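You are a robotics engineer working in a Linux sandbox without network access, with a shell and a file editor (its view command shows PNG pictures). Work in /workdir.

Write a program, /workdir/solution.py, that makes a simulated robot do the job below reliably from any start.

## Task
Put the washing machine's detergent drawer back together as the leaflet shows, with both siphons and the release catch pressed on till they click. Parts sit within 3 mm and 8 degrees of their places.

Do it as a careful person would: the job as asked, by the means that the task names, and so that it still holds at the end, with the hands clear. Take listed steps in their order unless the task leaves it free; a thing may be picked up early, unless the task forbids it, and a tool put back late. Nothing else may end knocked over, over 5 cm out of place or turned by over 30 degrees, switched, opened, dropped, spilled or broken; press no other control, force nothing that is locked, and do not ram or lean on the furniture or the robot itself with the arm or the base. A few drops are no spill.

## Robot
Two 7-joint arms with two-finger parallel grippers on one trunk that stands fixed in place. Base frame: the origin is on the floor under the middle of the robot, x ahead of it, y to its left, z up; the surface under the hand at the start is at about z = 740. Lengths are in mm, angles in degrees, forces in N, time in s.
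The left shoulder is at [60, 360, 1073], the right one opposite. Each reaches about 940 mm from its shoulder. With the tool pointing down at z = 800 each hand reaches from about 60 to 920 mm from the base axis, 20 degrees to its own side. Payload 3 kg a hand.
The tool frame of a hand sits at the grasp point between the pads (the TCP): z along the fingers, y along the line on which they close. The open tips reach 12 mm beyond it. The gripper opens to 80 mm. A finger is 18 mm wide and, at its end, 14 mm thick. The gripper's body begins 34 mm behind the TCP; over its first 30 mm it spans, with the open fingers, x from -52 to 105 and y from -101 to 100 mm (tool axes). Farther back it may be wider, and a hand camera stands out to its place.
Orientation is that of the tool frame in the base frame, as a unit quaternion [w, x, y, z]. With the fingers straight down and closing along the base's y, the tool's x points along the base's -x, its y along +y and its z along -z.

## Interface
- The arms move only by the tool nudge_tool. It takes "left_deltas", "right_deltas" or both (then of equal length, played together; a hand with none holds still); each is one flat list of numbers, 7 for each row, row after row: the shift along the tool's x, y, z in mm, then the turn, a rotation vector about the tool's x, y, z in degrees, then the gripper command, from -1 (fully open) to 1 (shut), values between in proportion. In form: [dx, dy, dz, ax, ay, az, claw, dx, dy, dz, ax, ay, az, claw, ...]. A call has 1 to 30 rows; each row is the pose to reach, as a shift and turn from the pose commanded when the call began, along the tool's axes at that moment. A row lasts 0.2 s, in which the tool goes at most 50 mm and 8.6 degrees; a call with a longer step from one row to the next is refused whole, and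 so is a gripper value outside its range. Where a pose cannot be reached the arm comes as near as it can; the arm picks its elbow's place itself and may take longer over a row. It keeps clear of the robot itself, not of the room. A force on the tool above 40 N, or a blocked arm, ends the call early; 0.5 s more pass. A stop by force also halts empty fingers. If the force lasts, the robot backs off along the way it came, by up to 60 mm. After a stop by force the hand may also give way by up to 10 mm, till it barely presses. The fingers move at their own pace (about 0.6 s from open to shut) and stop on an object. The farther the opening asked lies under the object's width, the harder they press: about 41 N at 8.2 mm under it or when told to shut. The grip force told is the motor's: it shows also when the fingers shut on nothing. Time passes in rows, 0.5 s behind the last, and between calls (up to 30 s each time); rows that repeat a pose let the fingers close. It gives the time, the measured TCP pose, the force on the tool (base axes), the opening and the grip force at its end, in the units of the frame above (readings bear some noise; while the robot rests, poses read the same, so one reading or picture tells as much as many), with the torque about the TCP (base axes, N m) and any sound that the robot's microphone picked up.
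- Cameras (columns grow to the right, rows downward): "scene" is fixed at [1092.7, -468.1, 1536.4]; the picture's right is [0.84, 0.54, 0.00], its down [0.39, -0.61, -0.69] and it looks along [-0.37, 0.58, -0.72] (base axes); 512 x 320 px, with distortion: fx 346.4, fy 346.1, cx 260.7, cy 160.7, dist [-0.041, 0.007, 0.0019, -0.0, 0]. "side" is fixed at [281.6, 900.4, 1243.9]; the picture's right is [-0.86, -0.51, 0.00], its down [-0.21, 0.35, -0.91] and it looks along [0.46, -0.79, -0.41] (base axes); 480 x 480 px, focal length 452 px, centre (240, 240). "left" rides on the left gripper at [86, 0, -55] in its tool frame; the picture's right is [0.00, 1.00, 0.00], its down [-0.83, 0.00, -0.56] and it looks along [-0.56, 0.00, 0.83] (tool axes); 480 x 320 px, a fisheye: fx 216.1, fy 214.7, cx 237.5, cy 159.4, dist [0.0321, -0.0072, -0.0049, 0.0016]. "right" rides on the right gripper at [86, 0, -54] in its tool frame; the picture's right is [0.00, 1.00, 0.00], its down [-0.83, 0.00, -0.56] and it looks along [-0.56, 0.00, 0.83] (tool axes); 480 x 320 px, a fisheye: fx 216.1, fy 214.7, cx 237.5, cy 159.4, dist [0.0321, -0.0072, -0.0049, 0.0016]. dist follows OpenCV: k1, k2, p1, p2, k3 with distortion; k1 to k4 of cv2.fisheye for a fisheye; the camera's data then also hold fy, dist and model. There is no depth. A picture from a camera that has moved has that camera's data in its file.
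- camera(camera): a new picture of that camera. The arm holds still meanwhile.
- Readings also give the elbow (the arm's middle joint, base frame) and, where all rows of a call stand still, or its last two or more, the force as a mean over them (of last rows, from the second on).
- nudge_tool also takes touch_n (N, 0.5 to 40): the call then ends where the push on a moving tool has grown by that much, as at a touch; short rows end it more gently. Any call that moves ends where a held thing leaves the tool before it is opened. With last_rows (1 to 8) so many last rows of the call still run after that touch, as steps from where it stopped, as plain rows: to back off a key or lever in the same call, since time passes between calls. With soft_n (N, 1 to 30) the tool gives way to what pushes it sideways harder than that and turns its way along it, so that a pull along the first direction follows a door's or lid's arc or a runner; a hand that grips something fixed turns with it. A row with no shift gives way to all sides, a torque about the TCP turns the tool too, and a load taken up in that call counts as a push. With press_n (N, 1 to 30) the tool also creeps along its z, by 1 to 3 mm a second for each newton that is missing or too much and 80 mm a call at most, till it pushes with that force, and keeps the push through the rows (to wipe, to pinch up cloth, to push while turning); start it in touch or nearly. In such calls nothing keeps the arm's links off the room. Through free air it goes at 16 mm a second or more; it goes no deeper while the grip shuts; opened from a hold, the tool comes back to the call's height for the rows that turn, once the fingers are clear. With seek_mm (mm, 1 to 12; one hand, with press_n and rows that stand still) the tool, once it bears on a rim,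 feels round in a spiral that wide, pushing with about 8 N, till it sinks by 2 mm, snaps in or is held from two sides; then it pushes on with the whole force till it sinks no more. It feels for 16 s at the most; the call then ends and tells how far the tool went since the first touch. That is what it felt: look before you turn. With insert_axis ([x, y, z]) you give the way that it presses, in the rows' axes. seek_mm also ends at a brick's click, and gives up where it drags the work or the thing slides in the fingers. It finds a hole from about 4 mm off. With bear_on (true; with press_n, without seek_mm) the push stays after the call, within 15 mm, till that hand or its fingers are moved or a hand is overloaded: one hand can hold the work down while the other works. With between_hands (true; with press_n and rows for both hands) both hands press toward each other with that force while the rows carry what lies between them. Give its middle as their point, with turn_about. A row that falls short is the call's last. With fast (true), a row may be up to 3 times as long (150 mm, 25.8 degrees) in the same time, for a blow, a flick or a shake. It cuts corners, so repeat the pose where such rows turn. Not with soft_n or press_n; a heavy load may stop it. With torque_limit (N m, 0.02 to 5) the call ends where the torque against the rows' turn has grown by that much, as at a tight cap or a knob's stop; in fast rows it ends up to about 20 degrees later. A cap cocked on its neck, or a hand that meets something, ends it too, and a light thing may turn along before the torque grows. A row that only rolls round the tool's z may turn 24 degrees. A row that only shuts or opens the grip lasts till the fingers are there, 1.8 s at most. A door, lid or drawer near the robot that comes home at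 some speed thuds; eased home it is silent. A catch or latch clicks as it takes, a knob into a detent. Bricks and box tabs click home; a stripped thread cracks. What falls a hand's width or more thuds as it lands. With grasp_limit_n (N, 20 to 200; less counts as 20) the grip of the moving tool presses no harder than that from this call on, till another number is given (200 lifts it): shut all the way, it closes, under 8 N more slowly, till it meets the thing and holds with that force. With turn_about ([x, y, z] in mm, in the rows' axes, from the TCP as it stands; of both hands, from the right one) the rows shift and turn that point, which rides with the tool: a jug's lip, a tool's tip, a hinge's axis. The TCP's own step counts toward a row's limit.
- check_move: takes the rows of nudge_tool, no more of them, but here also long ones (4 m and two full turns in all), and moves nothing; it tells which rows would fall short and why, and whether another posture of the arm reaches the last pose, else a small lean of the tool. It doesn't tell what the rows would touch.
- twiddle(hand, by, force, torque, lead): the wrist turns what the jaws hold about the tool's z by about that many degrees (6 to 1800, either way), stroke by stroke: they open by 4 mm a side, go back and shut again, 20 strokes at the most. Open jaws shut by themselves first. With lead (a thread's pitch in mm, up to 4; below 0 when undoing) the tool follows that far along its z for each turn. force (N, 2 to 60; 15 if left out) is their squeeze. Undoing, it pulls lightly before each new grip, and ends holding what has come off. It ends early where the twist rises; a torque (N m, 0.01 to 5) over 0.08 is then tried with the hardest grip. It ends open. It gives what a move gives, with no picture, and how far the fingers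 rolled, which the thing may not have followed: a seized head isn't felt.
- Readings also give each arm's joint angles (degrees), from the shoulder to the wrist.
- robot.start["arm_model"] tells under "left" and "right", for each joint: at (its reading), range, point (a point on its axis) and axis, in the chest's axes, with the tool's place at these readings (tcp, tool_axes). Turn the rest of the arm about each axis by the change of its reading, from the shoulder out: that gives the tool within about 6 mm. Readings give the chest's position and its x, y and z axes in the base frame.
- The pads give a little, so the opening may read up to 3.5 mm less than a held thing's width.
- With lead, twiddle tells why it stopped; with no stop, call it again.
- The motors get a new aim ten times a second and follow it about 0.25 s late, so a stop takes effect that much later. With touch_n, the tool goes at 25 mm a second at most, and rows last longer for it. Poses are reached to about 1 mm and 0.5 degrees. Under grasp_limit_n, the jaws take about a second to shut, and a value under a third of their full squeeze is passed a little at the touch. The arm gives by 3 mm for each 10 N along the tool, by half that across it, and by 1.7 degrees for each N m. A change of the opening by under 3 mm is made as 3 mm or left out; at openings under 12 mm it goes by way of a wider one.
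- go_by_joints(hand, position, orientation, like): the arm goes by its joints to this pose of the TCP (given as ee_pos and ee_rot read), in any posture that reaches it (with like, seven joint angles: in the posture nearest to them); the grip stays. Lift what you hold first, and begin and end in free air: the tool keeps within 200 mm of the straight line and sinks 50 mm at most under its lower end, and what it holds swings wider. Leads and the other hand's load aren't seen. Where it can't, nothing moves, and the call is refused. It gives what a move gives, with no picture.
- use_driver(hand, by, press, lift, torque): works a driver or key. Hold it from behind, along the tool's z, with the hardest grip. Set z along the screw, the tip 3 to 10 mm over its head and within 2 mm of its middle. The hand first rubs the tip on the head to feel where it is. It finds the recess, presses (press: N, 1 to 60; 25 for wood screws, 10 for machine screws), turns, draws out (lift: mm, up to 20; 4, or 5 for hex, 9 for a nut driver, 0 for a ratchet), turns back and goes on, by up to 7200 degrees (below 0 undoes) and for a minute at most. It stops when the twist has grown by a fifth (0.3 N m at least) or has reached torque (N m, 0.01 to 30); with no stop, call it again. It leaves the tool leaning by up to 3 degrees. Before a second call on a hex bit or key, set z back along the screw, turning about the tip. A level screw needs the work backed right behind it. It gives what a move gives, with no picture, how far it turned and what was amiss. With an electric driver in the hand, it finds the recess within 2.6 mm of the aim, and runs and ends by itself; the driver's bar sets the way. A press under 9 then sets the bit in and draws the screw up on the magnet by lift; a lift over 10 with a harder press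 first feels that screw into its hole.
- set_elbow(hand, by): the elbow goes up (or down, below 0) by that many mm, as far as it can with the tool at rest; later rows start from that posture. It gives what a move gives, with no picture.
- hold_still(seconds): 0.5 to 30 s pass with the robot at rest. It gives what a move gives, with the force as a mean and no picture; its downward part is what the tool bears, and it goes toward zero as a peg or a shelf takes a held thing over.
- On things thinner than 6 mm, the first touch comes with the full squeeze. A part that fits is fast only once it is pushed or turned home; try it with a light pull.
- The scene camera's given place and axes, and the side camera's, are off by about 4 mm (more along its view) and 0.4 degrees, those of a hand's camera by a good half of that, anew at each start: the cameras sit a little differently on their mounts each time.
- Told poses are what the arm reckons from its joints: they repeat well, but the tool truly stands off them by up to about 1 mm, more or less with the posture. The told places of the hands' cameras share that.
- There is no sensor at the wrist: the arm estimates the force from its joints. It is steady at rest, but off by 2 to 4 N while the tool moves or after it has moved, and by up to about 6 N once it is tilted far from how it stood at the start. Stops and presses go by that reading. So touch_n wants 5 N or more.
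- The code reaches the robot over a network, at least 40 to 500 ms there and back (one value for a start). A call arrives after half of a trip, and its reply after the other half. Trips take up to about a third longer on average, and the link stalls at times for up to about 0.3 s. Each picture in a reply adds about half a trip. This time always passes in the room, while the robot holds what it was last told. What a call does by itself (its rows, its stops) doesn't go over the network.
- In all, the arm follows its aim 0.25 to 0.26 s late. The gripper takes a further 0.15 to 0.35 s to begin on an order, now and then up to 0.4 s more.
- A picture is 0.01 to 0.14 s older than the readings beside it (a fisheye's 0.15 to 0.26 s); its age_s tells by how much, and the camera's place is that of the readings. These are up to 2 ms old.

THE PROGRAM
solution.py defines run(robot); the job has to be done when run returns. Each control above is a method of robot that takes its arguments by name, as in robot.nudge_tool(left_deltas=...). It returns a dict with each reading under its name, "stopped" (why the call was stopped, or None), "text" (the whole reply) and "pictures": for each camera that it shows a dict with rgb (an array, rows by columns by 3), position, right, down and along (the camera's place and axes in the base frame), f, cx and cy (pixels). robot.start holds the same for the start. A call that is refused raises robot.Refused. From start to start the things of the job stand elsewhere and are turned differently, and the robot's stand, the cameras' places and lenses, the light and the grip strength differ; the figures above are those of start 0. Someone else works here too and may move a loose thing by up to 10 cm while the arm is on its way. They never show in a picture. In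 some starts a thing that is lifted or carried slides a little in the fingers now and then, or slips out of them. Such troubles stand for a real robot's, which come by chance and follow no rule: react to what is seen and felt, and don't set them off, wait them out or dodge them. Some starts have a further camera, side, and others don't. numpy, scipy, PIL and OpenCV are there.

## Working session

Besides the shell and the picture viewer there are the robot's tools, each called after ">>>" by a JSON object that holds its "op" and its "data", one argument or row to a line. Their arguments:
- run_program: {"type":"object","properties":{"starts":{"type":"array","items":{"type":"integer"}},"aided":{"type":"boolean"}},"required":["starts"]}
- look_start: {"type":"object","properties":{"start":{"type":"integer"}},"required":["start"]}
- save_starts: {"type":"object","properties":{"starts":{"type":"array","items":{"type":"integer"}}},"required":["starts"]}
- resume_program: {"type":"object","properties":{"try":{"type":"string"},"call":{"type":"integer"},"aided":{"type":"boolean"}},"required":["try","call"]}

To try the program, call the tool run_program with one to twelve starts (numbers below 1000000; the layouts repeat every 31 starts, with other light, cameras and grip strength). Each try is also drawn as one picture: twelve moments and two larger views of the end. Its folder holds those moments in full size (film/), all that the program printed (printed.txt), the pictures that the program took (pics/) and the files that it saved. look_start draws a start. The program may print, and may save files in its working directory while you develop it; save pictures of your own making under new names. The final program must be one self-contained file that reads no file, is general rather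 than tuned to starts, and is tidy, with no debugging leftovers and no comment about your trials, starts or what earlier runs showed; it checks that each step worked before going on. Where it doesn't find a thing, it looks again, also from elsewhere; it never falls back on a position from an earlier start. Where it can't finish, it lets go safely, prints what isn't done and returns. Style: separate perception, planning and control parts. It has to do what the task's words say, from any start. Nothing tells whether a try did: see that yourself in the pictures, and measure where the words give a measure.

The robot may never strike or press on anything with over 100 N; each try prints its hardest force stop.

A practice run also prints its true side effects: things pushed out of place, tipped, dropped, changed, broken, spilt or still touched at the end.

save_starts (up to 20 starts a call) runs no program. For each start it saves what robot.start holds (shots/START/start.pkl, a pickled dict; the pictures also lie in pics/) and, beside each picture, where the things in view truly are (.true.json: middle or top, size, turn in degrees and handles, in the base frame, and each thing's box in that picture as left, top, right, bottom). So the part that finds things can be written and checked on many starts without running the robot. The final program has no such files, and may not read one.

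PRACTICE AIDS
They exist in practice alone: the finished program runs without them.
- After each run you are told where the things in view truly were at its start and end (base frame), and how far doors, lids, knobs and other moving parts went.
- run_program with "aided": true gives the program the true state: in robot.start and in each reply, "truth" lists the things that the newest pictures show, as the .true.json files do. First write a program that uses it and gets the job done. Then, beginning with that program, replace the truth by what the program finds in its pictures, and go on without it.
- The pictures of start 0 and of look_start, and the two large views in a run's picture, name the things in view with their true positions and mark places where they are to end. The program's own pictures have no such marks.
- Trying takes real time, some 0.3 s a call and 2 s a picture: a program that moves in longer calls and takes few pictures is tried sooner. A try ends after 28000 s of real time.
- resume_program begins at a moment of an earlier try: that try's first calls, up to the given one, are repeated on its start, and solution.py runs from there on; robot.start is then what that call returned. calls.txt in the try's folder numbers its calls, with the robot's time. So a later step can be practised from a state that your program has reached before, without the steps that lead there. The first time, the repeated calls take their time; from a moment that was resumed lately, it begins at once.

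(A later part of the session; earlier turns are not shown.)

```bash
cd /workdir && cat src/20_perception.py src/25_search.py
```

```text
# ======================================================================================
# Perception
# ======================================================================================

class Unknown:
    """A pose that is being estimated: base @ twist(delta) @ tail, where delta has the spread sigma."""

    def __init__(self, base, sigma, tail=np.eye(4), shape=None):
        self.base, self.sigma, self.tail, self.shape = base, np.array(sigma, float), tail, shape
        self.delta = np.zeros(6)
        self.support = self.count = 0
        self.spread = self.sigma

    @property
    def quality(self):
        """The part of the shape's visible edges that the last fit found in the pictures."""
        return self.support / (self.count + 5)

    @property
    def pivot(self):
        return self.base @ twist(self.delta)

    @property
    def pose(self):
        return self.pivot @ self.tail


def told_pose(picture):
    axes = Rotation.from_matrix(np.column_stack([picture[k] for k in ("right", "down", "along")]))
    return frame(axes.as_matrix(), picture["position"])


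class Camera:
    """A hand's camera: its told and its estimated place on the tool, and how the table's colour looks to it."""

    def __init__(self, told):
        self.told = told
        self.mount = Unknown(np.eye(4), (3, 3, 3, 0.3, 0.3, 0.3), told)
        self.table_tints = []

    def calibrate(self, views):
        """Finds the camera's place from the open fingers, which alone stay sharp in the mean of its views."""
        mean = np.mean([view.rgb for view in views], 0).astype(np.uint8)
        blend, starts = View({**views[0].picture, "rgb": mean}, Camera(self.told), []), []
        for offset in itertools.product(range(-4, 5, 2), range(-4, 5, 2), range(-8, 9, 4)):
            starts.append(Unknown(blend.own.base, self.mount.sigma, shape=OPEN_FINGERS))
            starts[-1].delta[:3] = self.told[:3, :3] @ offset
            fit(starts[-1:], [blend], spans=(5, 3, 2, 1.5))
        fingers = max(starts, key=lambda start: start.quality)
        LAST.append((fingers.quality, fingers.delta.round(2)))
        if fingers.quality > 0.45:
            self.mount = Unknown(inverse(twist(fingers.delta)), (0.1, 0.1, 0.1, 0.12, 0.2, 0.2), self.told)


class View:
    """A picture of a hand's fisheye camera."""
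    FIELD = np.radians(61)
    ARM_ERROR = (1, 1, 1, 0.1, 0.1, 0.1)
    # By how many pixels blur and shading may make a thing's whole contour seem wider or narrower.
    HALO = 0.6
    # Log ratios of red to green and of blue to green, less those of the table.
    TINTS = {"table": (0, 0), "wood": (0.09, -0.3), "pale": (-0.21, 0.24), "sky": (-0.48, 0.39), "blue": (-0.85, 0.68),
             "green": (-0.72, -0.28), "purple": (0.18, 0.72), "yellow": (0.02, -0.9), "orange": (0.33, -0.8)}

    def __init__(self, picture, camera, limbs):
        self.own = Unknown(told_pose(picture) @ inverse(camera.told), self.ARM_ERROR)
        self.picture, self.camera, self.limbs, self.rgb = picture, camera, limbs, picture["rgb"]
        self.focal = np.array([picture["f"], picture["fy"]])
        self.centre = np.array([picture["cx"], picture["cy"]])
        self.lens = np.r_[np.array(picture["dist"])[::-1], 1]
        smooth = cv2.GaussianBlur(self.rgb.astype(np.float32) / 255, (0, 0), 0.6)
        self.lab = cv2.cvtColor(smooth, cv2.COLOR_RGB2Lab)
        logs = np.log(smooth + 0.03)
        self.tints = logs[..., ::2] - logs[..., 1:2]
        self._shares = None
        self._note_table_tint()

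    def _note_table_tint(self):
        points = level_grid((700, 0, TABLE), (250, 450), 20).reshape(-1, 3)
        tints = sample(self.tints, self.project(points[None])[0])[0][self.sees(points)]
        brown = tints[tints[:, 0] - tints[:, 1] > 0.25]
        if len(brown) > 100:
            self.camera.table_tints.append(np.median(brown, 0))

    def share(self, tint):
        """For each pixel, how likely it is to show that tint rather than another."""
        if self._shares is None:
            tints = self.tints - np.median(self.camera.table_tints or [(0.22, -0.3)], 0).astype(np.float32)
            merits = np.array([-((tints - np.float32(t)) ** 2).sum(2) / 0.025 for t in self.TINTS.values()])
            weights = np.exp(merits - merits.max(0))
            self._shares = dict(zip(self.TINTS, (255 * weights / weights.sum(0)).astype(np.uint8)))
        return self._shares[tint]

    @property
    def eye(self):
        return self.pose[:3, 3]

    @property
    def pose(self):
        return self.own.pose @ self.camera.mount.pose

    def project(self, points):
        """The pixels of points, and whether they lie in the picture."""
        local = apply(inverse(self.pose), points)
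        radius = np.hypot(local[..., 0], local[..., 1]) + 1e-9
        angle = np.arctan2(radius, local[..., 2])
        pixels = self.centre + self.focal * local[..., :2] * (angle * np.polyval(self.lens, angle ** 2) / radius)[..., None]
        inside = (pixels > 3) & (pixels < np.array(self.rgb.shape[1::-1]) - 4)
        return pixels, (angle < self.FIELD) & inside.all(-1)

    def sees(self, points, others=(), margin=1.5):
        """Which points are in the picture and hidden neither by the robot nor by the other solids."""
        seen = self.project(points)[1]
        seen[seen] = unhidden(points[seen], self.eye, (*self.limbs, *others), margin)
        return seen

    def find_edges(self, points, tangent, across, span):
        """How many pixels across each model edge the picture's edge lies, and how clear it is."""
        scale = np.linalg.norm(points - self.eye, axis=1, keepdims=True) / self.focal[0]
        pixel, normal, side = self.project(np.stack([points, points + across * scale, points + tangent * scale]))[0]
        steps = np.arange(-span - 1, span + 1.01, 0.5)
        lines = pixel[:, None] + steps[:, None] * (normal - pixel)[:, None]
        profile = sum(sample(self.lab, lines + k * (side - pixel)[:, None]) for k in (-1, 0, 1)) / 3
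        slope = np.linalg.norm(profile[:, 2:] - profile[:, :-2], axis=2)
        left, peak, right = slope[:, :-2], slope[:, 1:-1], slope[:, 2:]
        merit = np.sqrt(peak) * np.exp(-(steps[2:-2] / span) ** 2) * ((peak > left) & (peak >= right))
        rows, best = np.arange(len(points)), merit.argmax(1)
        left, peak, right = left[rows, best], peak[rows, best], right[rows, best]
        offset = steps[2:-2][best] + 0.25 * np.clip((right - left) / (2 * peak - left - right + 1e-6), -1, 1)
        return offset, (merit.max(1) > 0) * peak ** 2 / (peak ** 2 + 3.0 ** 2), scale


def sample(image, pixels):
    return cv2.remap(image, pixels.astype(np.float32), None, cv2.INTER_LINEAR, borderMode=cv2.BORDER_REPLICATE)


def level_grid(centre, half, cell):
    """A level grid of points around centre; x grows with the column and y with the row."""
    columns, rows = (np.arange(-n, n + 1) * cell for n in np.round(np.broadcast_to(half, 2) / cell).astype(int))
    return np.stack([*np.meshgrid(columns, rows), np.zeros((len(rows), len(columns)))], -1) + centre


def edge_terms(body, view, others, span):
    """The offsets of a body's visible edges in a view, their clarity, and their derivatives by both poses."""
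    pose = body.pose
    points, tangent, across, contour, index = body.shape.outline(apply(inverse(pose), view.eye))
    points, tangent, across = apply(pose, points), tangent @ pose[:3, :3].T, across @ pose[:3, :3].T
    seen = view.sees(points, others)
    if not seen.any():
        return None
    points, tangent, across = points[seen], tangent[seen], across[seen]
    offset, clarity, scale = view.find_edges(points, tangent, across, span)
    clarity *= np.where(contour[seen] | (body.shape.edges[index[seen], 12] == 0), 1, 0.15)

    def derivative(about):
        moment = np.radians(np.cross(points - about[:3, 3], across))
        return np.c_[across @ about[:3, :3], moment @ about[:3, :3]] / scale
    return offset, clarity, derivative(body.pivot), -derivative(view.own.pivot), index[seen], contour[seen]


def fit(bodies, views, others=(), spans=(5, 4, 3, 2, 1.5, 1.5), cameras=()):
    """Moves the bodies, and the given unknowns of the views' cameras, till the models' edges meet the pictures'."""
    unknowns = [*bodies, *cameras]
    slot = {id(u): slice(6 * k, 6 * k + 6) for k, u in enumerate(unknowns)}
    prior = np.concatenate([u.sigma for u in unknowns]) ** -2
    for span in spans:
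        matrix, pull = np.diag(prior), -prior * np.concatenate([u.delta for u in unknowns])
        for body in bodies:
            body.support = body.count = 0
            around = [*others, *((b.shape, b.pose) for b in bodies if b is not body)]
            for view in views:
                terms = edge_terms(body, view, around, span)
                if terms is None:
                    continue
                offset, clarity, by_body, by_camera, _, contour = terms
                jacobian = np.zeros((len(offset), len(prior)))
                for unknown, block in ((body, by_body), (view.own, by_camera), (view.camera.mount, by_camera)):
                    if id(unknown) in slot:
                        jacobian[:, slot[id(unknown)]] = block
                rest = offset
                for _ in range(2):
                    weights = clarity / (1 + (rest / (0.5 * span)) ** 2) ** 2
                    halo = weights * contour / (weights @ contour + View.HALO ** -2)
                    rest = offset - contour * (halo @ offset).clip(-View.HALO, View.HALO)
                weighted = jacobian.T * weights
                weighted -= np.outer(weighted @ contour, halo)
                matrix += weighted @ jacobian
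                pull += weighted @ offset
                body.support += clarity @ np.exp(-rest ** 2)
                body.count += len(offset)
        covariance = np.linalg.inv(matrix)
        step = covariance @ pull
        for unknown in unknowns:
            unknown.delta = unknown.delta + step[slot[id(unknown)]]
            unknown.spread = np.sqrt(np.diag(covariance)[slot[id(unknown)]])


class Patch:
    """A level piece of the room as one view shows it: how far each cell speaks for a tint or against it.

    others are (shape, pose, tint) of known things. Cells on those of the same tint or of none say nothing,
    and cells on the rest say nothing against it."""
    NEUTRAL = 0.4

    def __init__(self, view, tint, centre, half, cell, others):
        self.eye, self.centre, self.cell = view.eye, np.asarray(centre, float), cell
        grid = level_grid(centre, half, cell)
        self.size = grid.shape[:2]
        coarse = cv2.resize(grid, None, fx=1 / 3, fy=1 / 3, interpolation=cv2.INTER_AREA)
        distance, height = np.linalg.norm(self.eye - coarse, axis=2), self.eye[2] - self.centre[2]
        seen = view.sees(coarse.reshape(-1, 3), margin=4).reshape(distance.shape) & (height > 0.27 * distance)
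        weight = seen * (height / 250 * (250 / distance) ** 3).clip(0, 1.5)
        self.weight = cv2.resize(weight.astype(np.float32), self.size[::-1])
        self.value = sample(view.share(tint), view.project(grid)[0]) / np.float32(255) - self.NEUTRAL
        for shape, pose, other in others:
            if np.linalg.norm(apply(pose, shape.middle) - centre) < shape.radius + np.max(half) * 1.5 + 100:
                covered = cv2.dilate(self.silhouette(shape, pose, self.size), np.ones((3, 3), np.uint8)) > 0
                self.weight[covered & ((self.value < 0) | (other in (tint, None)))] = 0

    def silhouette(self, shape, pose, size):
        mask = np.zeros(size, np.uint8)
        for hull in shape.hulls:
            rays = apply(pose, hull) - self.eye
            points = self.eye + rays * (self.centre[2] - self.eye[2]) / np.minimum(rays[:, 2:], -5)
            cells = (points - self.centre)[:, :2] / self.cell + (np.array(size[::-1]) - 1) / 2
            cv2.fillConvexPoly(mask, cv2.convexHull(np.round(cells.clip(-3000, 3000) * 8).astype(np.int32)), 1, shift=3)
        return mask


@dataclass
class Guess:
    """A pose of a thing, with the evidence of its tint, how much more of that tint its silhouette shows
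    than the margin around it, and the part of its edges that the pictures show."""
    pose: np.ndarray
    evidence: float
    contrast: float = 0.0
    edges: float = 0.0

    @property
    def merit(self):
        return self.evidence * (self.edges + 0.02) ** 2

    @property
    def sound(self):
        return self.contrast > 0.25 and self.edges > 0.3


def patches_around(thing, pose, reach, views, others):
    """What the views show within reach of a thing, with the cells' size and how many of them the thing may cover."""
    shape, corners = thing.shape, apply(pose, thing.shape.corners)
    cell = max(1.2, shape.radius / 35)
    half = int((shape.radius + np.ptp(corners[:, 2])) / cell)
    patches = [Patch(view, thing.tint, apply(pose, shape.middle), (half + np.ceil(reach / cell)) * cell, cell, others)
               for view in views if view.project(corners)[1].any()]
    return patches, cell, 2 * half + 1


def slide(thing, poses, reach, views, others):
    """For each of some poses with nearly the same middle, the best guess within reach of it on its level."""
    patches, cell, size = patches_around(thing, poses[0], reach, views, others)
    guesses = []
    for pose in poses:
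        evidence = np.zeros((1, 1))
        for patch in patches:
            mask = patch.silhouette(thing.shape, pose, (size, size)).astype(np.float32)
            evidence = evidence + cv2.matchTemplate(patch.value * patch.weight, mask, cv2.TM_CCORR) * cell ** 2
        row, column = (np.array(np.unravel_index(evidence.argmax(), evidence.shape)) - len(evidence) // 2) * cell
        guesses.append(Guess(shift(column, row, 0) @ pose, evidence.max()))
    return guesses


def appraise(thing, pose, views, others):
    """How well the views' tints agree with a thing at pose."""
    patches, cell, _ = patches_around(thing, pose, 8, views, others)
    sums = np.zeros((2, 2))
    for patch in patches:
        outside = cv2.distanceTransform(1 - patch.silhouette(thing.shape, pose, patch.size), cv2.DIST_L2, 3)
        for k, cells in enumerate((outside == 0, (outside > 2) & (outside < 7))):
            sums[k] += patch.weight[cells] @ (patch.value[cells] + Patch.NEUTRAL), patch.weight[cells].sum()
    inner, outer = sums[:, 0] / (sums[:, 1] + 5)
    return Guess(pose, (sums[0, 0] - Patch.NEUTRAL * sums[0, 1]) * cell ** 2, inner - outer)


def poll(tint, low, high, height, views, others, cell):
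    """A level grid between the corners low and high, and how far the views agree that each point shows the tint."""
    centre, half = (*np.add(low, high) / 2, height), np.abs(np.subtract(high, low)) / 2 + cell
    patches = [Patch(view, tint, centre, half, cell, others) for view in views]
    return level_grid(centre, half, cell), sum(p.value * p.weight for p in patches) / (sum(p.weight for p in patches) + 0.1)


def table_top(views):
    """The near right and the far left corner of the table."""
    grid, votes = poll("table", (280, -950), (1100, 950), TABLE, views, [], 10)
    xs, ys = grid[0, :, 0], grid[:, 0, 1]
    off_x = xs[np.percentile(votes[np.abs(ys) < 400], 70, axis=0) < 0.1]
    off_y = ys[np.percentile(votes[:, (xs > 440) & (xs < 900)], 65, axis=1) < 0.1]
    return (np.array([off_x[off_x < 500].max(initial=xs[0]), off_y[off_y < -400].max(initial=ys[0])]),
            np.array([xs[-1], off_y[off_y > 400].min(initial=ys[-1])]))


def blobs(thing, low, high, views, others, count):
    """The places between the corners low and high where the views agree best on the thing's tint."""
    cell, places = 6, []
    grid, votes = poll(thing.tint, low, high, TABLE + min(thing.shape.middle[2], 30), views, others, cell)
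    votes = cv2.GaussianBlur(np.maximum(votes, -0.1), (0, 0), 0.25 * thing.shape.radius / cell)
    while len(places) < count and votes.max() > 0.02:
        places.append(grid[np.unravel_index(votes.argmax(), votes.shape)])
        votes[np.linalg.norm(grid - places[-1], axis=2) < thing.shape.radius + 15] = -1
    return places


def best_views(views, place, count=3):
    """The views that show the surroundings of a place best."""
    points = place + 25 * circle(8)
    return sorted(views, key=lambda view: np.linalg.norm(view.eye - place) / (view.sees(points).mean() + 0.01))[:count]


def spun(pose, shape, angle):
    """The pose turned about the vertical through the shape's middle."""
    middle = apply(pose, shape.middle)
    return shift(middle) @ turn(Z, angle) @ shift(-middle) @ pose


def on_level(shape, pose, play=5.0, tilt=0.2):
    """The unknown pose of a thing that rests about at pose."""
    pivot = shift(apply(pose, shape.middle))
    return Unknown(pivot, (play, play, max(0.8, 2 * tilt), tilt, tilt, play), inverse(pivot) @ pose, shape)


def upright(pose):
    """The nearest pose that stands level on the table."""
    return shift(*pose[:2, 3], TABLE) @ turn(Z, heading(pose[:3, 0]))


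def polish(thing, pose, views, others, play=5.0):
    """The guess that comes of fitting the thing's edges, beginning at pose."""
    body = on_level(thing.shape, pose, play)
    fit([body], views, others, spans=(6, 5, 4, 3, 2, 1.5, 1.5))
    guess = appraise(thing, body.pose, views, others)
    guess.edges = body.quality
    return guess


def bore_side(pose, view, others):
    """Above zero where the view shows a siphon's bore at its bottom, below zero where at its top.

    An end has the bore if a small disc on it is darker than the ring around that, on nearly all sides."""
    side = 1 if apply(inverse(pose), view.eye)[2] < 0 else -1
    end = (0, 0, SIPHON.size[2] * (side < 0))
    offset = view.eye - apply(pose, end)
    facing = -side * unit(offset) @ pose[:3, 2]
    if facing < 0.5 or view.sees(apply(pose, end + 7 * circle(16)), others).mean() < 0.9:
        return 0.0
    centres = level_grid(end, 1.5, 0.75).reshape(-1, 1, 3)
    inner, outer = (sample(view.lab, view.project(apply(pose, centres + r * circle(16)))[0])[..., 0] for r in (4, 7))
    step = np.percentile((outer - inner) / (outer + 5), 30, axis=1).max()
    LAST.append(("bore", side, facing, np.linalg.norm(offset), step))
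    return side * np.clip(step / 0.14 - 1, -1, 1) * min(1, facing * 250 / np.linalg.norm(offset)) ** 3


def refine(thing, pose, reach, views, others):
    """The best guess for a thing that lies within reach of pose and is turned by a few degrees at most."""
    guesses = slide(thing, [spun(pose, thing.shape, angle) for angle in range(-9, 10, 3)], reach, views, others)
    return polish(thing, max(guesses, key=lambda guess: guess.evidence).pose, views, others)


def search(thing, place, views, others):
    """The best guess for a thing that rests near place, in any of its ways."""
    shape, guesses = thing.shape, []
    for k, rest in enumerate(thing.rests):
        pose = shift(*place[:2], TABLE + (0 if thing.stands or k else SLOT_FLOOR)) @ rest
        span = 360 / thing.fold if abs(rest[2, 2]) > 0.999 else 360
        found = slide(thing, [spun(pose, shape, a) for a in np.arange(0, span, 12)], 0.6 * shape.radius + 8, views, others)
        best = int(np.argmax([guess.evidence for guess in found]))
        guesses += [found[best], found[best - len(found) // 2]] if span == 360 else [found[best]]
    most = max(guess.evidence for guess in guesses)
    results = [refine(thing, guess.pose, 0.1 * shape.radius + 3, views, others) for guess in guesses if guess.evidence > 0.7 * most]
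    return max(results, key=lambda guess: guess.merit, default=None)
```

```bash
cd /workdir && cat src/27_scene.py src/30_kinematics.py src/40_planner.py
```

```text
class Scene:
    """What is known about the things on the table; a thing's pose is None while it is lost."""

    def __init__(self):
        self.shell, self.parts, self.block, self.leaflet = catalogue()
        self.things = [self.shell, *sorted([*self.parts, self.block], key=lambda t: (t.tint == "pale", -t.shape.radius))]
        self.seated = {}
        self.low, self.high = np.array([420.0, -750.0]), np.array([1100.0, 750.0])

    def solids(self, *without):
        """The shape, pose and tint of each known thing."""
        solids = [(t.shape, t.pose, t.tint) for t in self.things if t.pose is not None and t not in without]
        if self.leaflet.pose is not None:
            solids += [(LEAFLET_BOARD, self.leaflet.pose @ LEAFLET_LEAN, None), (LEAFLET_FOOT, self.leaflet.pose, None)]
        return solids

    def backdrop(self, *without):
        """The solids, the coloured discs in the shell and the floor around the table."""
        (x, right), left = self.low + 10, self.high[1] - 10
        floor = Shape([(x - 150, x, right, left, -1, 0), (x - 150, 1200, right - 150, right, -1, 0), (x - 150, 1200, left, left + 150, -1, 0)])
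        others = [*self.solids(*without), (floor, shift(0, 0, TABLE), None)]
        if self.shell.pose is not None and self.shell not in without:
            others += [(DISC, self.shell.pose @ part.seat, part.tint) for part in self.parts if part.shape is SIPHON]
        return others

    def put(self, thing, pose):
        """Notes a thing's pose; the shell takes its seated parts along."""
        thing.pose = pose
        if thing is self.shell:
            for part, seat in self.seated.items():
                part.pose = None if pose is None else pose @ seat

    def chart(self, views):
        """Finds the table's edges, the leaflet and all the things, and how the cameras sit on their mounts."""
        cameras = list(dict.fromkeys(view.camera for view in views))
        for camera in cameras:
            camera.calibrate([view for view in views if view.camera is camera])
        self.low, self.high = table_top(views)
        guesses = [guess for y in (-260, 0, 260) for guess in
                   slide(self.leaflet, [shift(970, y, TABLE) @ turn(Z, a) for a in range(-21, 22, 3)], 130, views, [])]
        face = on_level(LEAFLET_FACE, max(guesses, key=lambda guess: guess.evidence).pose @ LEAFLET_LEAN, play=15)
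        fit([face], views, spans=(14, 12, 10, 8, 6, 4, 3, 2))
        self.leaflet.pose = face.pose @ inverse(LEAFLET_LEAN)
        for things in (self.things[:2], self.things[2:]):
            for thing in things:
                self.locate(thing, views)
            known = [thing for thing in self.things if thing.pose is not None]
            bodies = [on_level(thing.shape, thing.pose) for thing in known]
            fit([face, *bodies], views, spans=(5, 4, 3, 2, 1.5),
                cameras=[*(view.own for view in views), *(camera.mount for camera in cameras)])
            self.leaflet.pose = face.pose @ inverse(LEAFLET_LEAN)
            for thing, body in zip(known, bodies):
                thing.pose = body.pose

    def locate(self, thing, views, centre=None, reach=140):
        """Looks for a thing in the views, around centre or on the whole table. Returns whether it was found."""
        low, high = self.low + 15, self.high - 15
        if centre is not None:
            low, high = np.maximum(low, centre[:2] - reach), np.minimum(high, centre[:2] + reach)
        others, guesses = self.backdrop(thing), []
        for place in blobs(thing, low, high, views, others, 3):
            guess = search(thing, place, best_views(views, place), others)
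            LAST.append(guess)
            if guess and guess.sound:
                guesses.append(guess)
                if guess.edges > 0.45:
                    break
        if guesses:
            self.put(thing, max(guesses, key=lambda guess: guess.merit).pose)
            thing.facing = 0.0
        return bool(guesses)

    def track(self, thing, view):
        """Renews a thing's pose from a close view. Returns whether that shows it about where it was."""
        others = self.backdrop(thing)
        guess, moved = polish(thing, thing.pose, [view], others, play=1.5), refine(thing, thing.pose, 20, [view], others)
        LAST.extend([guess, moved])
        if moved.sound and moved.edges > guess.edges + 0.12:
            guess = moved
        if guess.edges < 0.27:
            return False
        self.put(thing, guess.pose)
        if thing.reversal is not None:
            thing.facing += bore_side(thing.pose, view, others)
            if thing.facing < 0:
                thing.pose, thing.facing = thing.pose @ thing.reversal, -thing.facing
        return True

    def gauge(self, hold, tool, views):
        """Measures how a thing sits in the hand from its own camera's view and, given a second view, where the shell is.

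        Returns whether they show clearly."""
        thing, with_shell = hold.thing, len(views) > 1
        others = self.solids(thing, *([self.shell] if with_shell else []))
        bodies = [on_level(SHELL, upright(self.shell.pose))] if with_shell else []
        cameras = [view.own for view in views[1:]]
        if with_shell:
            fit(bodies, views, [*others, (thing.shape, tool @ hold.grasp)], spans=(8, 6, 4))
            fit(bodies, views, [*others, (thing.shape, tool @ hold.grasp)], spans=(4, 3, 2), cameras=cameras)
        around = [*others, *((body.shape, body.pose) for body in bodies)]

        def attempt(side, drop, play):
            slid = inverse(tool) @ shift(side * np.cross(Z, tool[:3, 1]) - drop * Z) @ tool
            body = Unknown(tool, (play, 0.3, play, 0.5, play + 0.5, 0.5), slid @ hold.grasp, thing.shape)
            fit([body], views, around, spans=(3 + play / 2, 3, 2, 1.5))
            return body
        held = attempt(0, 0, 1)
        slides = [attempt(side, drop, 4) for side in ((0,) if held.quality > 0.45 else (0, -5, 5)) for drop in range(-3, 16, 3)]
        slid = max(slides, key=lambda body: body.quality)
        LAST.append((held.quality, slid.quality))
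        bodies.insert(0, slid if slid.quality > held.quality + 0.06 else held)
        fit(bodies, views, others, spans=(2, 1.5, 1.5, 1.2), cameras=cameras)
        LAST.append([(round(b.quality, 2), b.count, b.delta.round(1), b.spread.round(1)) for b in bodies] + [c.delta.round(1) for c in cameras])
        if min(body.quality for body in bodies) < 0.25:
            return False
        hold.grasp, thing.pose = inverse(tool) @ bodies[0].pose, bodies[0].pose
        if with_shell:
            self.put(self.shell, bodies[1].pose)
        return True

    def misfit(self, part, seat, views):
        """How far a released part is from its seat, in mm and degrees; None if the views don't show it near there."""
        shell, others = on_level(SHELL, upright(self.shell.pose)), self.solids(part, self.shell)
        cameras = [view.own for view in views[1:]]
        fit([shell], views, [*others, (part.shape, self.shell.pose @ seat)], spans=(6, 4, 3, 2), cameras=cameras)
        starts = [on_level(part.shape, raised(shell.pose @ seat, height), 1, 1) for height in np.arange(0, part.entry + 3, 3.5)]
        for start in starts:
            fit([start], views, [*others, (SHELL, shell.pose)], spans=(3, 2, 1.5))
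        body = max(starts, key=lambda start: start.quality + 0.06 * (start is starts[0]))
        fit([body, shell], views, others, spans=(2, 1.5, 1.5), cameras=cameras)
        LAST.append([round(b.quality, 2) for b in starts])
        LAST.append([(round(b.quality, 2), b.count, b.delta.round(1), b.spread.round(1)) for b in (body, shell)])
        if min(body.quality, shell.quality) < 0.25:
            return None
        self.put(self.shell, shell.pose)
        part.pose = body.pose
        return apart(shell.pose @ seat @ shift(part.shape.middle), body.pose @ shift(part.shape.middle))


LAST=[]
# ======================================================================================
# Planning
# ======================================================================================

HAND_GAPS = np.array([1.2] * FINGER_BOXES + [3.5] * 5 + [8.0] * 2)
LINK_GAP = 15.0


class Setback(Exception):
    """A step did not work out; the job looks again and plans anew."""


class Arm:
    """The kinematics of one arm, for many joint vectors or poses at a time."""
    RELAXED = np.array([0, 10, 0, 115, 0, 55, 0.0])
    STIFFNESS = np.array([0.05, 0, 1, 0, 0.25, 0, 0])
    STRETCHED = 26.0

    def __init__(self, model, chest):
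        self.reference, self.limits = np.array(model["at"]), np.array(model["range"])
        self.points, self.axes = apply(chest, model["point"]), unit(model["axis"]) @ chest[:3, :3].T
        self.tool = chest @ frame(Rotation.from_matrix(np.transpose(model["tool_axes"])).as_matrix(), model["tcp"])
        self.shoulder, elbow, wrist = self.points[[1, 3, 5]]

        def link(index, start, end, side, half_width, half_depth):
            along = unit(end - start)
            side = unit(side - along * (side @ along))
            pose = frame(np.column_stack([along, side, np.cross(along, side)]), (start + end) / 2)
            half = np.linalg.norm(end - start) / 2
            return index, pose, Shape([(-half, half, -half_width, half_width, -half_depth, half_depth)])
        forearm, offset = unit(wrist - elbow), unit(np.cross(self.axes[5], self.axes[6]))
        offset *= np.sign(offset @ (self.points[6] - wrist))
        self.links = [link(2, self.shoulder, elbow + 60 * unit(elbow - self.shoulder), self.axes[3], 110, 75),
                      link(4, elbow - 60 * forearm, wrist + 50 * forearm, self.axes[5], 115, 55),
                      link(5, wrist - 45 * offset, wrist + 135 * offset, self.axes[5], 55, 65)]

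    def chain(self, joints):
        """How each link has moved from the reference posture, as an array (n, 7, 4, 4)."""
        turns = np.radians(np.atleast_2d(joints) - self.reference)[..., None] * self.axes
        moves = np.tile(np.eye(4), (*turns.shape[:2], 1, 1))
        moves[..., :3, :3] = Rotation.from_rotvec(turns.reshape(-1, 3)).as_matrix().reshape(-1, 7, 3, 3)
        moves[..., :3, 3] = self.points - np.einsum("nkij,kj->nki", moves[..., :3, :3], self.points)
        for k in range(1, 7):
            moves[:, k] = moves[:, k - 1] @ moves[:, k]
        return moves

    def forward(self, joints):
        return self.chain(joints)[:, 6] @ self.tool

    def solids(self, joints):
        """The links' shapes, each with its pose or poses."""
        moves = self.chain(joints).reshape(*np.shape(joints), 4, 4)
        return [(shape, moves[..., k, :, :] @ pose) for k, pose, shape in self.links]

    def _guess(self, poses):
        joints = np.tile(self.RELAXED, (len(poses), 1))
        joints[:, 0] = self.axes[0, 2] * heading((poses[:, :3, 3] - 150 * poses[:, :3, 2] - self.shoulder).T)
        change = self.forward(joints)[:, :3, :3].transpose(0, 2, 1) @ poses[:, :3, :3]
        roll = heading((change[:, 0, 0] + change[:, 1, 1], change[:, 1, 0] - change[:, 0, 1]))
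        middle = self.limits[6].mean()
        joints[:, 6] = middle + wrap(roll * np.sign(self.axes[6] @ self.tool[:3, 2]) - middle)
        return joints

    def solve(self, poses, seeds=None, margin=8, relaxed=True):
        """Joint angles for tool poses, relaxed or near the seeds, and which poses they reach with a margin to their limits."""
        joints = self._guess(poses) if seeds is None else np.array(seeds, float)
        low, high = self.limits.T + [[margin], [-margin]]
        low[3] = self.STRETCHED + margin
        for iteration in range(24):
            moves = self.chain(joints)
            tool = moves[:, 6] @ self.tool
            axes = np.einsum("nkij,kj->nki", moves[..., :3, :3], self.axes)
            points = np.einsum("nkij,kj->nki", moves[..., :3, :3], self.points) + moves[..., :3, 3]
            jacobian = np.concatenate([np.cross(axes, tool[:, None, :3, 3] - points) / 300, axes], 2)
            turned = Rotation.from_matrix(poses[:, :3, :3] @ tool[:, :3, :3].transpose(0, 2, 1)).as_rotvec()
            error = np.c_[(poses[:, :3, 3] - tool[:, :3, 3]) / 300, turned]
            solver = jacobian @ np.linalg.inv(jacobian.transpose(0, 2, 1) @ jacobian + 1e-3 * np.eye(6))
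            ease = np.radians(self.RELAXED - joints) * self.STIFFNESS * (relaxed and iteration < 16)
            step = ease + np.einsum("nki,ni->nk", solver, error - np.einsum("nki,nk->ni", jacobian, ease))
            step /= np.maximum(1, np.abs(step).max(1, keepdims=True) / 0.4)
            joints = np.clip(joints + np.degrees(step), low, high)
        return joints, np.linalg.norm(error, axis=1) < 0.004

    def discomfort(self, joints):
        """The cost of postures that are near a joint's limit, stretched out or twisted."""
        room = np.minimum(joints - self.limits[:, 0], self.limits[:, 1] - joints)
        limits = np.exp((22 - room) / 9).sum(1)
        return limits + (np.maximum(65 - joints[:, 3], 0) / 22) ** 2 + (joints[:, 2] / 70) ** 2 + (joints[:, 4] / 100) ** 2


@dataclass
class Hold:
    """A thing in a hand: grasp is its pose in the tool's frame."""
    hand: str
    thing: Thing
    grasp: np.ndarray
    width: float


def slant(tools, widths):
    """The cost of each tool pose's tilt; infinite where the hand would touch the table."""
    tilt = np.degrees(np.arccos(np.clip(-tools[:, 2, 2], -1, 1)))
    free = tilt < 75
    free[free] = (hand_blocks(tools[free], np.broadcast_to(widths, len(tools))[free]).lowest() > TABLE + HAND_GAPS).all(1)
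    return np.where(free, (tilt / 30) ** 2, np.inf)


def cheapest(bounds, extra, slack=0.3, batch=120):
    """The least of bounds + extra(indices) and its index; extra is asked only where the bounds leave hope."""
    order = np.argsort(bounds)[:min(np.isfinite(bounds).sum(), 25 * batch)]
    best = np.inf, None
    for start in range(0, len(order), batch):
        chunk = order[start:start + batch]
        if bounds[chunk[0]] + slack >= best[0]:
            break
        costs = bounds[chunk] + extra(chunk)
        best = min(best, (costs.min(), chunk[costs.argmin()]), key=lambda pair: pair[0])
    return best


def as_blocks(solids):
    return Blocks.join([shape.blocks(pose) for shape, pose, *_ in solids])


def keeps_off(moving, fixed, margin):
    """Whether boxes on their way stay margin away from the fixed ones, or about as far as at the way's ends."""
    gaps = moving.gaps(fixed).min(1)
    return gaps.min() >= np.clip(min(gaps[0], gaps[-1]) - 2, 5, margin)


class Planner:
    """Chooses grasps, places, viewpoints and routes that the arms can reach without touching anything."""
    RELAY = 5.0
    LEVELS = np.array([0, 5, 25, 50, 75, 100, 130, 160, 200, 250])
    PARKING = {"left": shift(400, 430, 1040) @ DOWN, "right": shift(400, -430, 1040) @ DOWN}

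    def __init__(self, rig, scene):
        self.rig, self.scene = rig, scene
        self.parked = {hand: as_blocks([(gripper(WIDEST), pose), *rig.arms[hand].solids(rig.arms[hand].solve(pose[None])[0][0])])
                       for hand, pose in self.PARKING.items()}
        self.shunned = {hand: [] for hand in HANDS}

    def obstacles(self, *without):
        """The things on the table, and a wall a little beyond either of its sides."""
        walls = [(WALL, shift(0, edge + np.sign(edge) * (115 + WALL.size[1] / 2), 0)) for edge in (self.scene.low[1], self.scene.high[1])]
        return as_blocks([*self.scene.solids(*without), *walls])

    def remoteness(self, hand, points):
        """The cost of working at points with an upright tool."""
        distance = np.linalg.norm(points[..., :2] - self.rig.arms[hand].shoulder[:2], axis=-1)
        return (np.maximum(distance - 660, 0) / 50) ** 2 + (np.maximum(420 - distance, 0) / 50) ** 2

    def strain(self, hand, tools, widths, obstacles, room=0.0):
        """The cost of each tool pose for crowding and for the arm's posture; infinite where it can't be taken."""
        arm, costs = self.rig.arms[hand], np.full(len(tools), np.inf)
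        gaps = hand_blocks(tools, widths).gaps(obstacles) - HAND_GAPS - room
        index = np.flatnonzero(gaps.min(1) > 0)
        if len(index):
            joints, reached = arm.solve(tools[index])
            links = as_blocks(arm.solids(joints))
            reached &= np.minimum(links.gaps(obstacles), links.lowest() - TABLE).min(1) > LINK_GAP
            reached &= Blocks.join([links, gripper(WIDEST).blocks(tools[index])]).gaps(self.parked[opposite(hand)]).min(1) > 35
            costs[index] = np.where(reached, arm.discomfort(joints) + 1.5 * np.exp(-gaps[index] / HAND_GAPS).max(1), np.inf)
        for pose in self.shunned[hand]:
            near = np.linalg.norm(tools[:, :2, 3] - pose[:2, 3], axis=1) < 30
            costs += 6 * (near & (np.linalg.norm(tools[:, :3, :3] - pose[:3, :3], axis=(1, 2)) < 0.6))
        return costs

    def efforts(self, thing, hand, pose):
        """The cost of each of a thing's grasps while it is at pose, and the twin of that pose which gives it."""
        grasps, obstacles = thing.grasps, self.obstacles(thing)
        tools = (pose @ np.array(thing.twins)[:, None] @ grasps.tools).reshape(-1, 4, 4)
        widths = np.tile(grasps.widths, thing.fold)
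        costs = slant(tools, widths)
        free = np.isfinite(costs)
        costs[free] += self.strain(hand, tools[free], widths[free], obstacles)
        costs = costs.reshape(thing.fold, -1)
        return costs.min(0), costs.argmin(0)

    def shell_places(self):
        """Places for the shell at which each part's hand reaches the seat, and their costs."""
        scene, shell = self.scene, self.scene.shell
        steps = np.array(list(itertools.product(np.arange(460, 761, 20), np.arange(-200, 201, 20), np.arange(-90, 91, 15))))
        steps = np.vstack([np.zeros(3), steps - (*shell.pose[:2, 3], 0)])

        def outline(share):
            poses = np.tile(shell.pose, (len(steps), 1, 1))
            poses[:, :3, :3] = Rotation.from_rotvec(share * steps[:, 2:] * Z, degrees=True).as_matrix() @ shell.pose[:3, :3]
            poses[:, :2, 3] += share * steps[:, :2]
            return poses, DRAWER.blocks(poses).gaps(self.obstacles(shell, *scene.seated), 90)[:, 0]
        poses, gaps = outline(1)
        front = (poses[:, 0, :3] @ DRAWER.corners.T).min(1) + poses[:, 0, 3]
        costs = np.where((gaps > 20) & (front > scene.low[0] + 10), ((90 - gaps) / 35) ** 2, np.inf)
        costs[0] = ((90 - gaps[0]) / 35) ** 2 - 3
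        costs += np.linalg.norm(steps / (150, 150, 90), axis=1)
        costs += 3 * (np.min([outline(share)[1] for share in (0.3, 0.55, 0.8)], 0) < np.minimum(15, gaps[0] - 1))
        for part in scene.parts:
            if part not in scene.seated:
                far = np.array([self.remoteness(hand, (poses @ part.seat)[:, :3, 3]) for hand in HANDS])
                own = np.argmin([self.remoteness(hand, part.middle) for hand in HANDS]) if part.pose is not None else 0
                costs += np.minimum(far[own], far.min(0) + self.RELAY) if part.stands else 2 * far[own]
        best = np.argsort(costs)[:60]
        return poses[best], costs[best]

    def worth_moving_shell(self):
        return apart(self.shell_places()[0][0], self.scene.shell.pose)[0] > 1

    def spots(self, part, hand, origin):
        """A few free places on the table at which the hand may put a part down, and their costs."""
        scene, radius = self.scene, part.shape.radius
        spots = level_grid((600, 0, TABLE), (160, 440), 20).reshape(-1, 3)
        spots = spots[((spots[:, :2] > scene.low + radius + 40) & (spots[:, :2] < scene.high - radius - 40)).all(1)]
        gaps = DISC.blocks(np.array([shift(spot) for spot in spots])).gaps(self.obstacles(part), 200)[:, 0] - radius
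        costs = np.where(gaps > 10, (np.maximum(120 - gaps, 0) / 55) ** 2, np.inf)
        costs += (np.linalg.norm(spots - origin, axis=1) + np.linalg.norm(spots - scene.shell.middle, axis=1)) / 400
        ranks, best = costs + self.remoteness(hand, spots), []
        for _ in range(4):
            best.append(ranks.argmin())
            ranks[np.linalg.norm(spots - spots[best[-1]], axis=1) < 110] = np.inf
        return spots[best], costs[best]

    def relays(self, part, hand, origin):
        """Poses on the table at which the hand may put a part down, and the cost of getting it from each to its seat."""
        grasps, obstacles = part.grasps, self.obstacles(part)
        rests = part.rests[0 if part.stands else 1:]
        resting = np.array([slant(raised(rest, TABLE) @ grasps.tools, grasps.widths) for rest in rests])
        seated = {h: 2 * self.efforts(part, h, self.scene.shell.pose @ part.seat)[0] for h in HANDS}
        left = (resting + np.min(list(seated.values()), 0) + grasps.costs).min(1) + self.RELAY
        for _ in range(3):
            relayed = (resting + left[:, None]).min(0) + self.RELAY
            left = np.minimum(left, (resting + relayed + grasps.costs).min(1) + self.RELAY)
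        spots, merits = self.spots(part, hand, origin)
        places = np.array([shift(spot) @ turn(Z, angle) for spot in spots for angle in range(0, 360, 30)])
        poses, costs = [], []
        for rest, slants in zip(rests, resting):
            onward = np.full(len(places), np.inf)
            for h in HANDS:
                totals = slants + grasps.costs + np.minimum(seated[h], relayed)
                best = np.argsort(totals)[:6]
                strains = self.strain(h, (places[:, None] @ rest @ grasps.tools[best]).reshape(-1, 4, 4),
                                      np.tile(grasps.widths[best], len(places)), obstacles)
                onward = np.minimum(onward, (strains.reshape(len(places), -1) + totals[best]).min(1))
            poses.append(places @ rest)
            costs.append(onward + np.repeat(merits, 12) + self.RELAY)
        return np.concatenate(poses), np.concatenate(costs)

    def _onward(self, thing, hand, tools, widths, costs, origin):
        """The cheapest way on for one of some grasps: its cost, the grasp's index, the pose, and whether that is the seat."""
        obstacles = self.obstacles(thing)

        def best_of(poses, remaining, weight):
            placed = (poses[:, None] @ tools).reshape(-1, 4, 4)
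            each = np.tile(widths, len(poses))
            bounds = (remaining[:, None] + costs).ravel() + weight * slant(placed, each)
            cost, index = cheapest(bounds, lambda chunk: weight * self.strain(hand, placed[chunk], each[chunk], obstacles))
            return (cost, None, None) if index is None else (cost, index % len(tools), poses[index // len(tools)])
        if thing is self.scene.shell:
            return *best_of(*self.shell_places(), 1), False
        seat = *best_of(self.scene.shell.pose @ thing.seat @ np.array(thing.twins), np.zeros(thing.fold), 2), True
        if seat[0] < costs.min() + self.RELAY + 2:
            return seat
        return min(seat, (*best_of(*self.relays(thing, hand, origin), 1), False), key=lambda way: way[0])

    def choose_grasp(self, thing):
        """The hold with which a thing gets to its place most easily, and the twin of its pose that the hold refers to."""
        grasps, best = thing.grasps, (np.inf, None, None)
        for hand in sorted(HANDS, key=lambda hand: self.remoteness(hand, thing.middle)):
            costs, twins = self.efforts(thing, hand, thing.pose)
            costs += grasps.costs
            free = np.flatnonzero(costs < best[0])
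            if len(free):
                cost, index = self._onward(thing, hand, grasps.tools[free], grasps.widths[free], costs[free], thing.middle)[:2]
                if cost < best[0]:
                    k = free[index]
                    best = cost, Hold(hand, thing, inverse(grasps.tools[k]), grasps.widths[k]), thing.pose @ thing.twins[twins[k]]
        if best[1] is None:
            raise Setback(f"no hand can take the {thing.name} to its place")
        return best[1:]

    def opening(self, hold):
        """The widest opening of up to 14 mm a side with which the fingers get around the thing."""
        tool, obstacles = hold.thing.pose @ inverse(hold.grasp), self.obstacles()
        widths = np.minimum(hold.width + np.array([17, 10, 5, 0]), WIDEST - 2 * PLAY)
        free = (hand_blocks(np.array([tool] * len(widths)), widths).gaps(obstacles)[:, :FINGER_BOXES] > 3).all(1) | (widths == widths[-1])
        return widths[free.argmax()] + 2 * PLAY

    def choose_place(self, hold):
        """Where the held thing goes next, and whether that is its seat."""
        origin = self.rig.tool(hold.hand)[:3, 3]
        _, _, pose, home = self._onward(hold.thing, hold.hand, inverse(hold.grasp)[None], [hold.width], np.zeros(1), origin)
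        if pose is None:
            raise Setback(f"there is no place for the {hold.thing.name}")
        return pose, home

    def viewpoints(self, hand, points, distances, elevations, solids=()):
        """Tool poses from which the hand's camera looks at the points, its eyes there, and a cost for each."""
        target, tools, eyes, costs = points.mean(0), [], [], []
        other = self.rig.limbs(opposite(hand))
        solids = [*solids, *other]
        for distance, elevation, azimuth in itertools.product(distances, elevations, range(0, 360, 15)):
            camera = shift(target) @ turn(Z, azimuth) @ turn(X, -90 - elevation) @ HALF_TURN @ shift(0, 0, -distance)
            tools.append(camera @ inverse(self.rig.cameras[hand].told))
            eyes.append(camera[:3, 3])
            costs.append(distance / 100 + 6 * (1 - unhidden(points, eyes[-1], solids, 0).mean()))
        tools = np.array(tools)
        costs = np.array(costs) + 0.5 * slant(tools, WIDEST - 2 * PLAY)
        free = np.isfinite(costs)
        obstacles = Blocks.join([self.obstacles(), as_blocks(other)])
        costs[free] += 0.5 * self.strain(hand, tools[free], WIDEST - 2 * PLAY, obstacles, room=25)
        return tools, np.array(eyes), costs

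    def _straight(self, hand, start, end, bow):
        """Tool poses and postures along a line that bows toward the shoulder, with the wrist kept from winding up."""
        arm = self.rig.arms[hand]
        first, last = self.rig.joints(hand), arm.solve(end[None])[0][0]
        winding = np.unwrap(heading(np.array([start, *arm.forward(np.linspace(first, last, 24)), end])[:, :3, 1].T), period=360)
        spin, way = winding[-1] - winding[0], end[:3, 3] - start[:3, 3]
        lean = Rotation.from_matrix((turn(Z, -spin) @ end @ inverse(start))[:3, :3]).as_rotvec(degrees=True)
        shares = np.linspace(0, 1, 2 + int(max(np.linalg.norm(way) / 15, (abs(spin) + np.linalg.norm(lean)) / 5)))
        path = np.array([frame((turn(Z, s * spin) @ turn(lean, s) @ start)[:3, :3], start[:3, 3] + s * way) for s in shares])
        path[:, :2, 3] += bow * np.sin(np.pi * shares)[:, None] * unit(arm.shoulder[:2] - path[:, :2, 3].mean(0))
        joints, reached = arm.solve(path, first + shares[:, None] * (last - first), margin=2, relaxed=False)
        return path, joints, reached.all()

    def _swing(self, hand, start, end, goal):
        """Tool poses and postures on the way by the joints from start to end, from where the goal is reached at ease."""
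        arm = self.rig.arms[hand]
        seeds = [self.rig.joints(hand), arm.solve(goal[None])[0][0]]
        ends, reached = arm.solve(np.array([start, end]), seeds, margin=2, relaxed=False)
        joints = np.linspace(*ends, 2 + int(np.ptp(ends, axis=0).max() / 3))
        return arm.forward(joints), joints, reached.all()

    def routes(self, hand, goal, hold=None):
        """Clear ways to the goal that lead up, across and down, the best first.

        Each is given as the tool poses on the way across and, if the arm is to go by its joints, the posture at its end."""
        arm, start, heavy = self.rig.arms[hand], self.rig.tool(hand), hold and hold.thing is self.scene.shell
        things, other = self.obstacles(*([hold.thing] if hold else [])), as_blocks(self.rig.limbs(opposite(hand)))
        hand_shape = gripper(max(self.rig.opening(hand), self.rig.asked[hand]))

        def load(path):
            return as_blocks([(hand_shape, path), *([(hold.thing.shape, path @ hold.grasp)] if hold else [])])
        distance, angle = apart(start, goal)
        bows = (0, 100, -100) if heavy else (0, None, 100) if distance < 150 and angle < 50 else (None, 0, 100, -100, 200)
        for bow, level in itertools.product(bows, min(start[2, 3], goal[2, 3]) + self.LEVELS):
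            first, last = (raised(pose, max(0, level - pose[2, 3])) for pose in (start, goal))
            path, joints, reached = self._swing(hand, first, last, goal) if bow is None else self._straight(hand, first, last, bow)
            moving, links = load(path), as_blocks(arm.solids(joints))
            if not reached or moving.lowest().min() < TABLE + (4 if heavy else 45 if bow is None else 20):
                continue
            if moving.gaps(things).min() < 40 if bow is None else not keeps_off(moving, things, 20):
                continue
            whole = np.concatenate([np.linspace(start, first, 8), path, np.linspace(last, goal, 8)])
            if keeps_off(load(whole), other, 25) and keeps_off(links, things, LINK_GAP) and keeps_off(links, other, 10):
                yield [first, *path[1:-1], last], joints[-1] if bow is None else None
```

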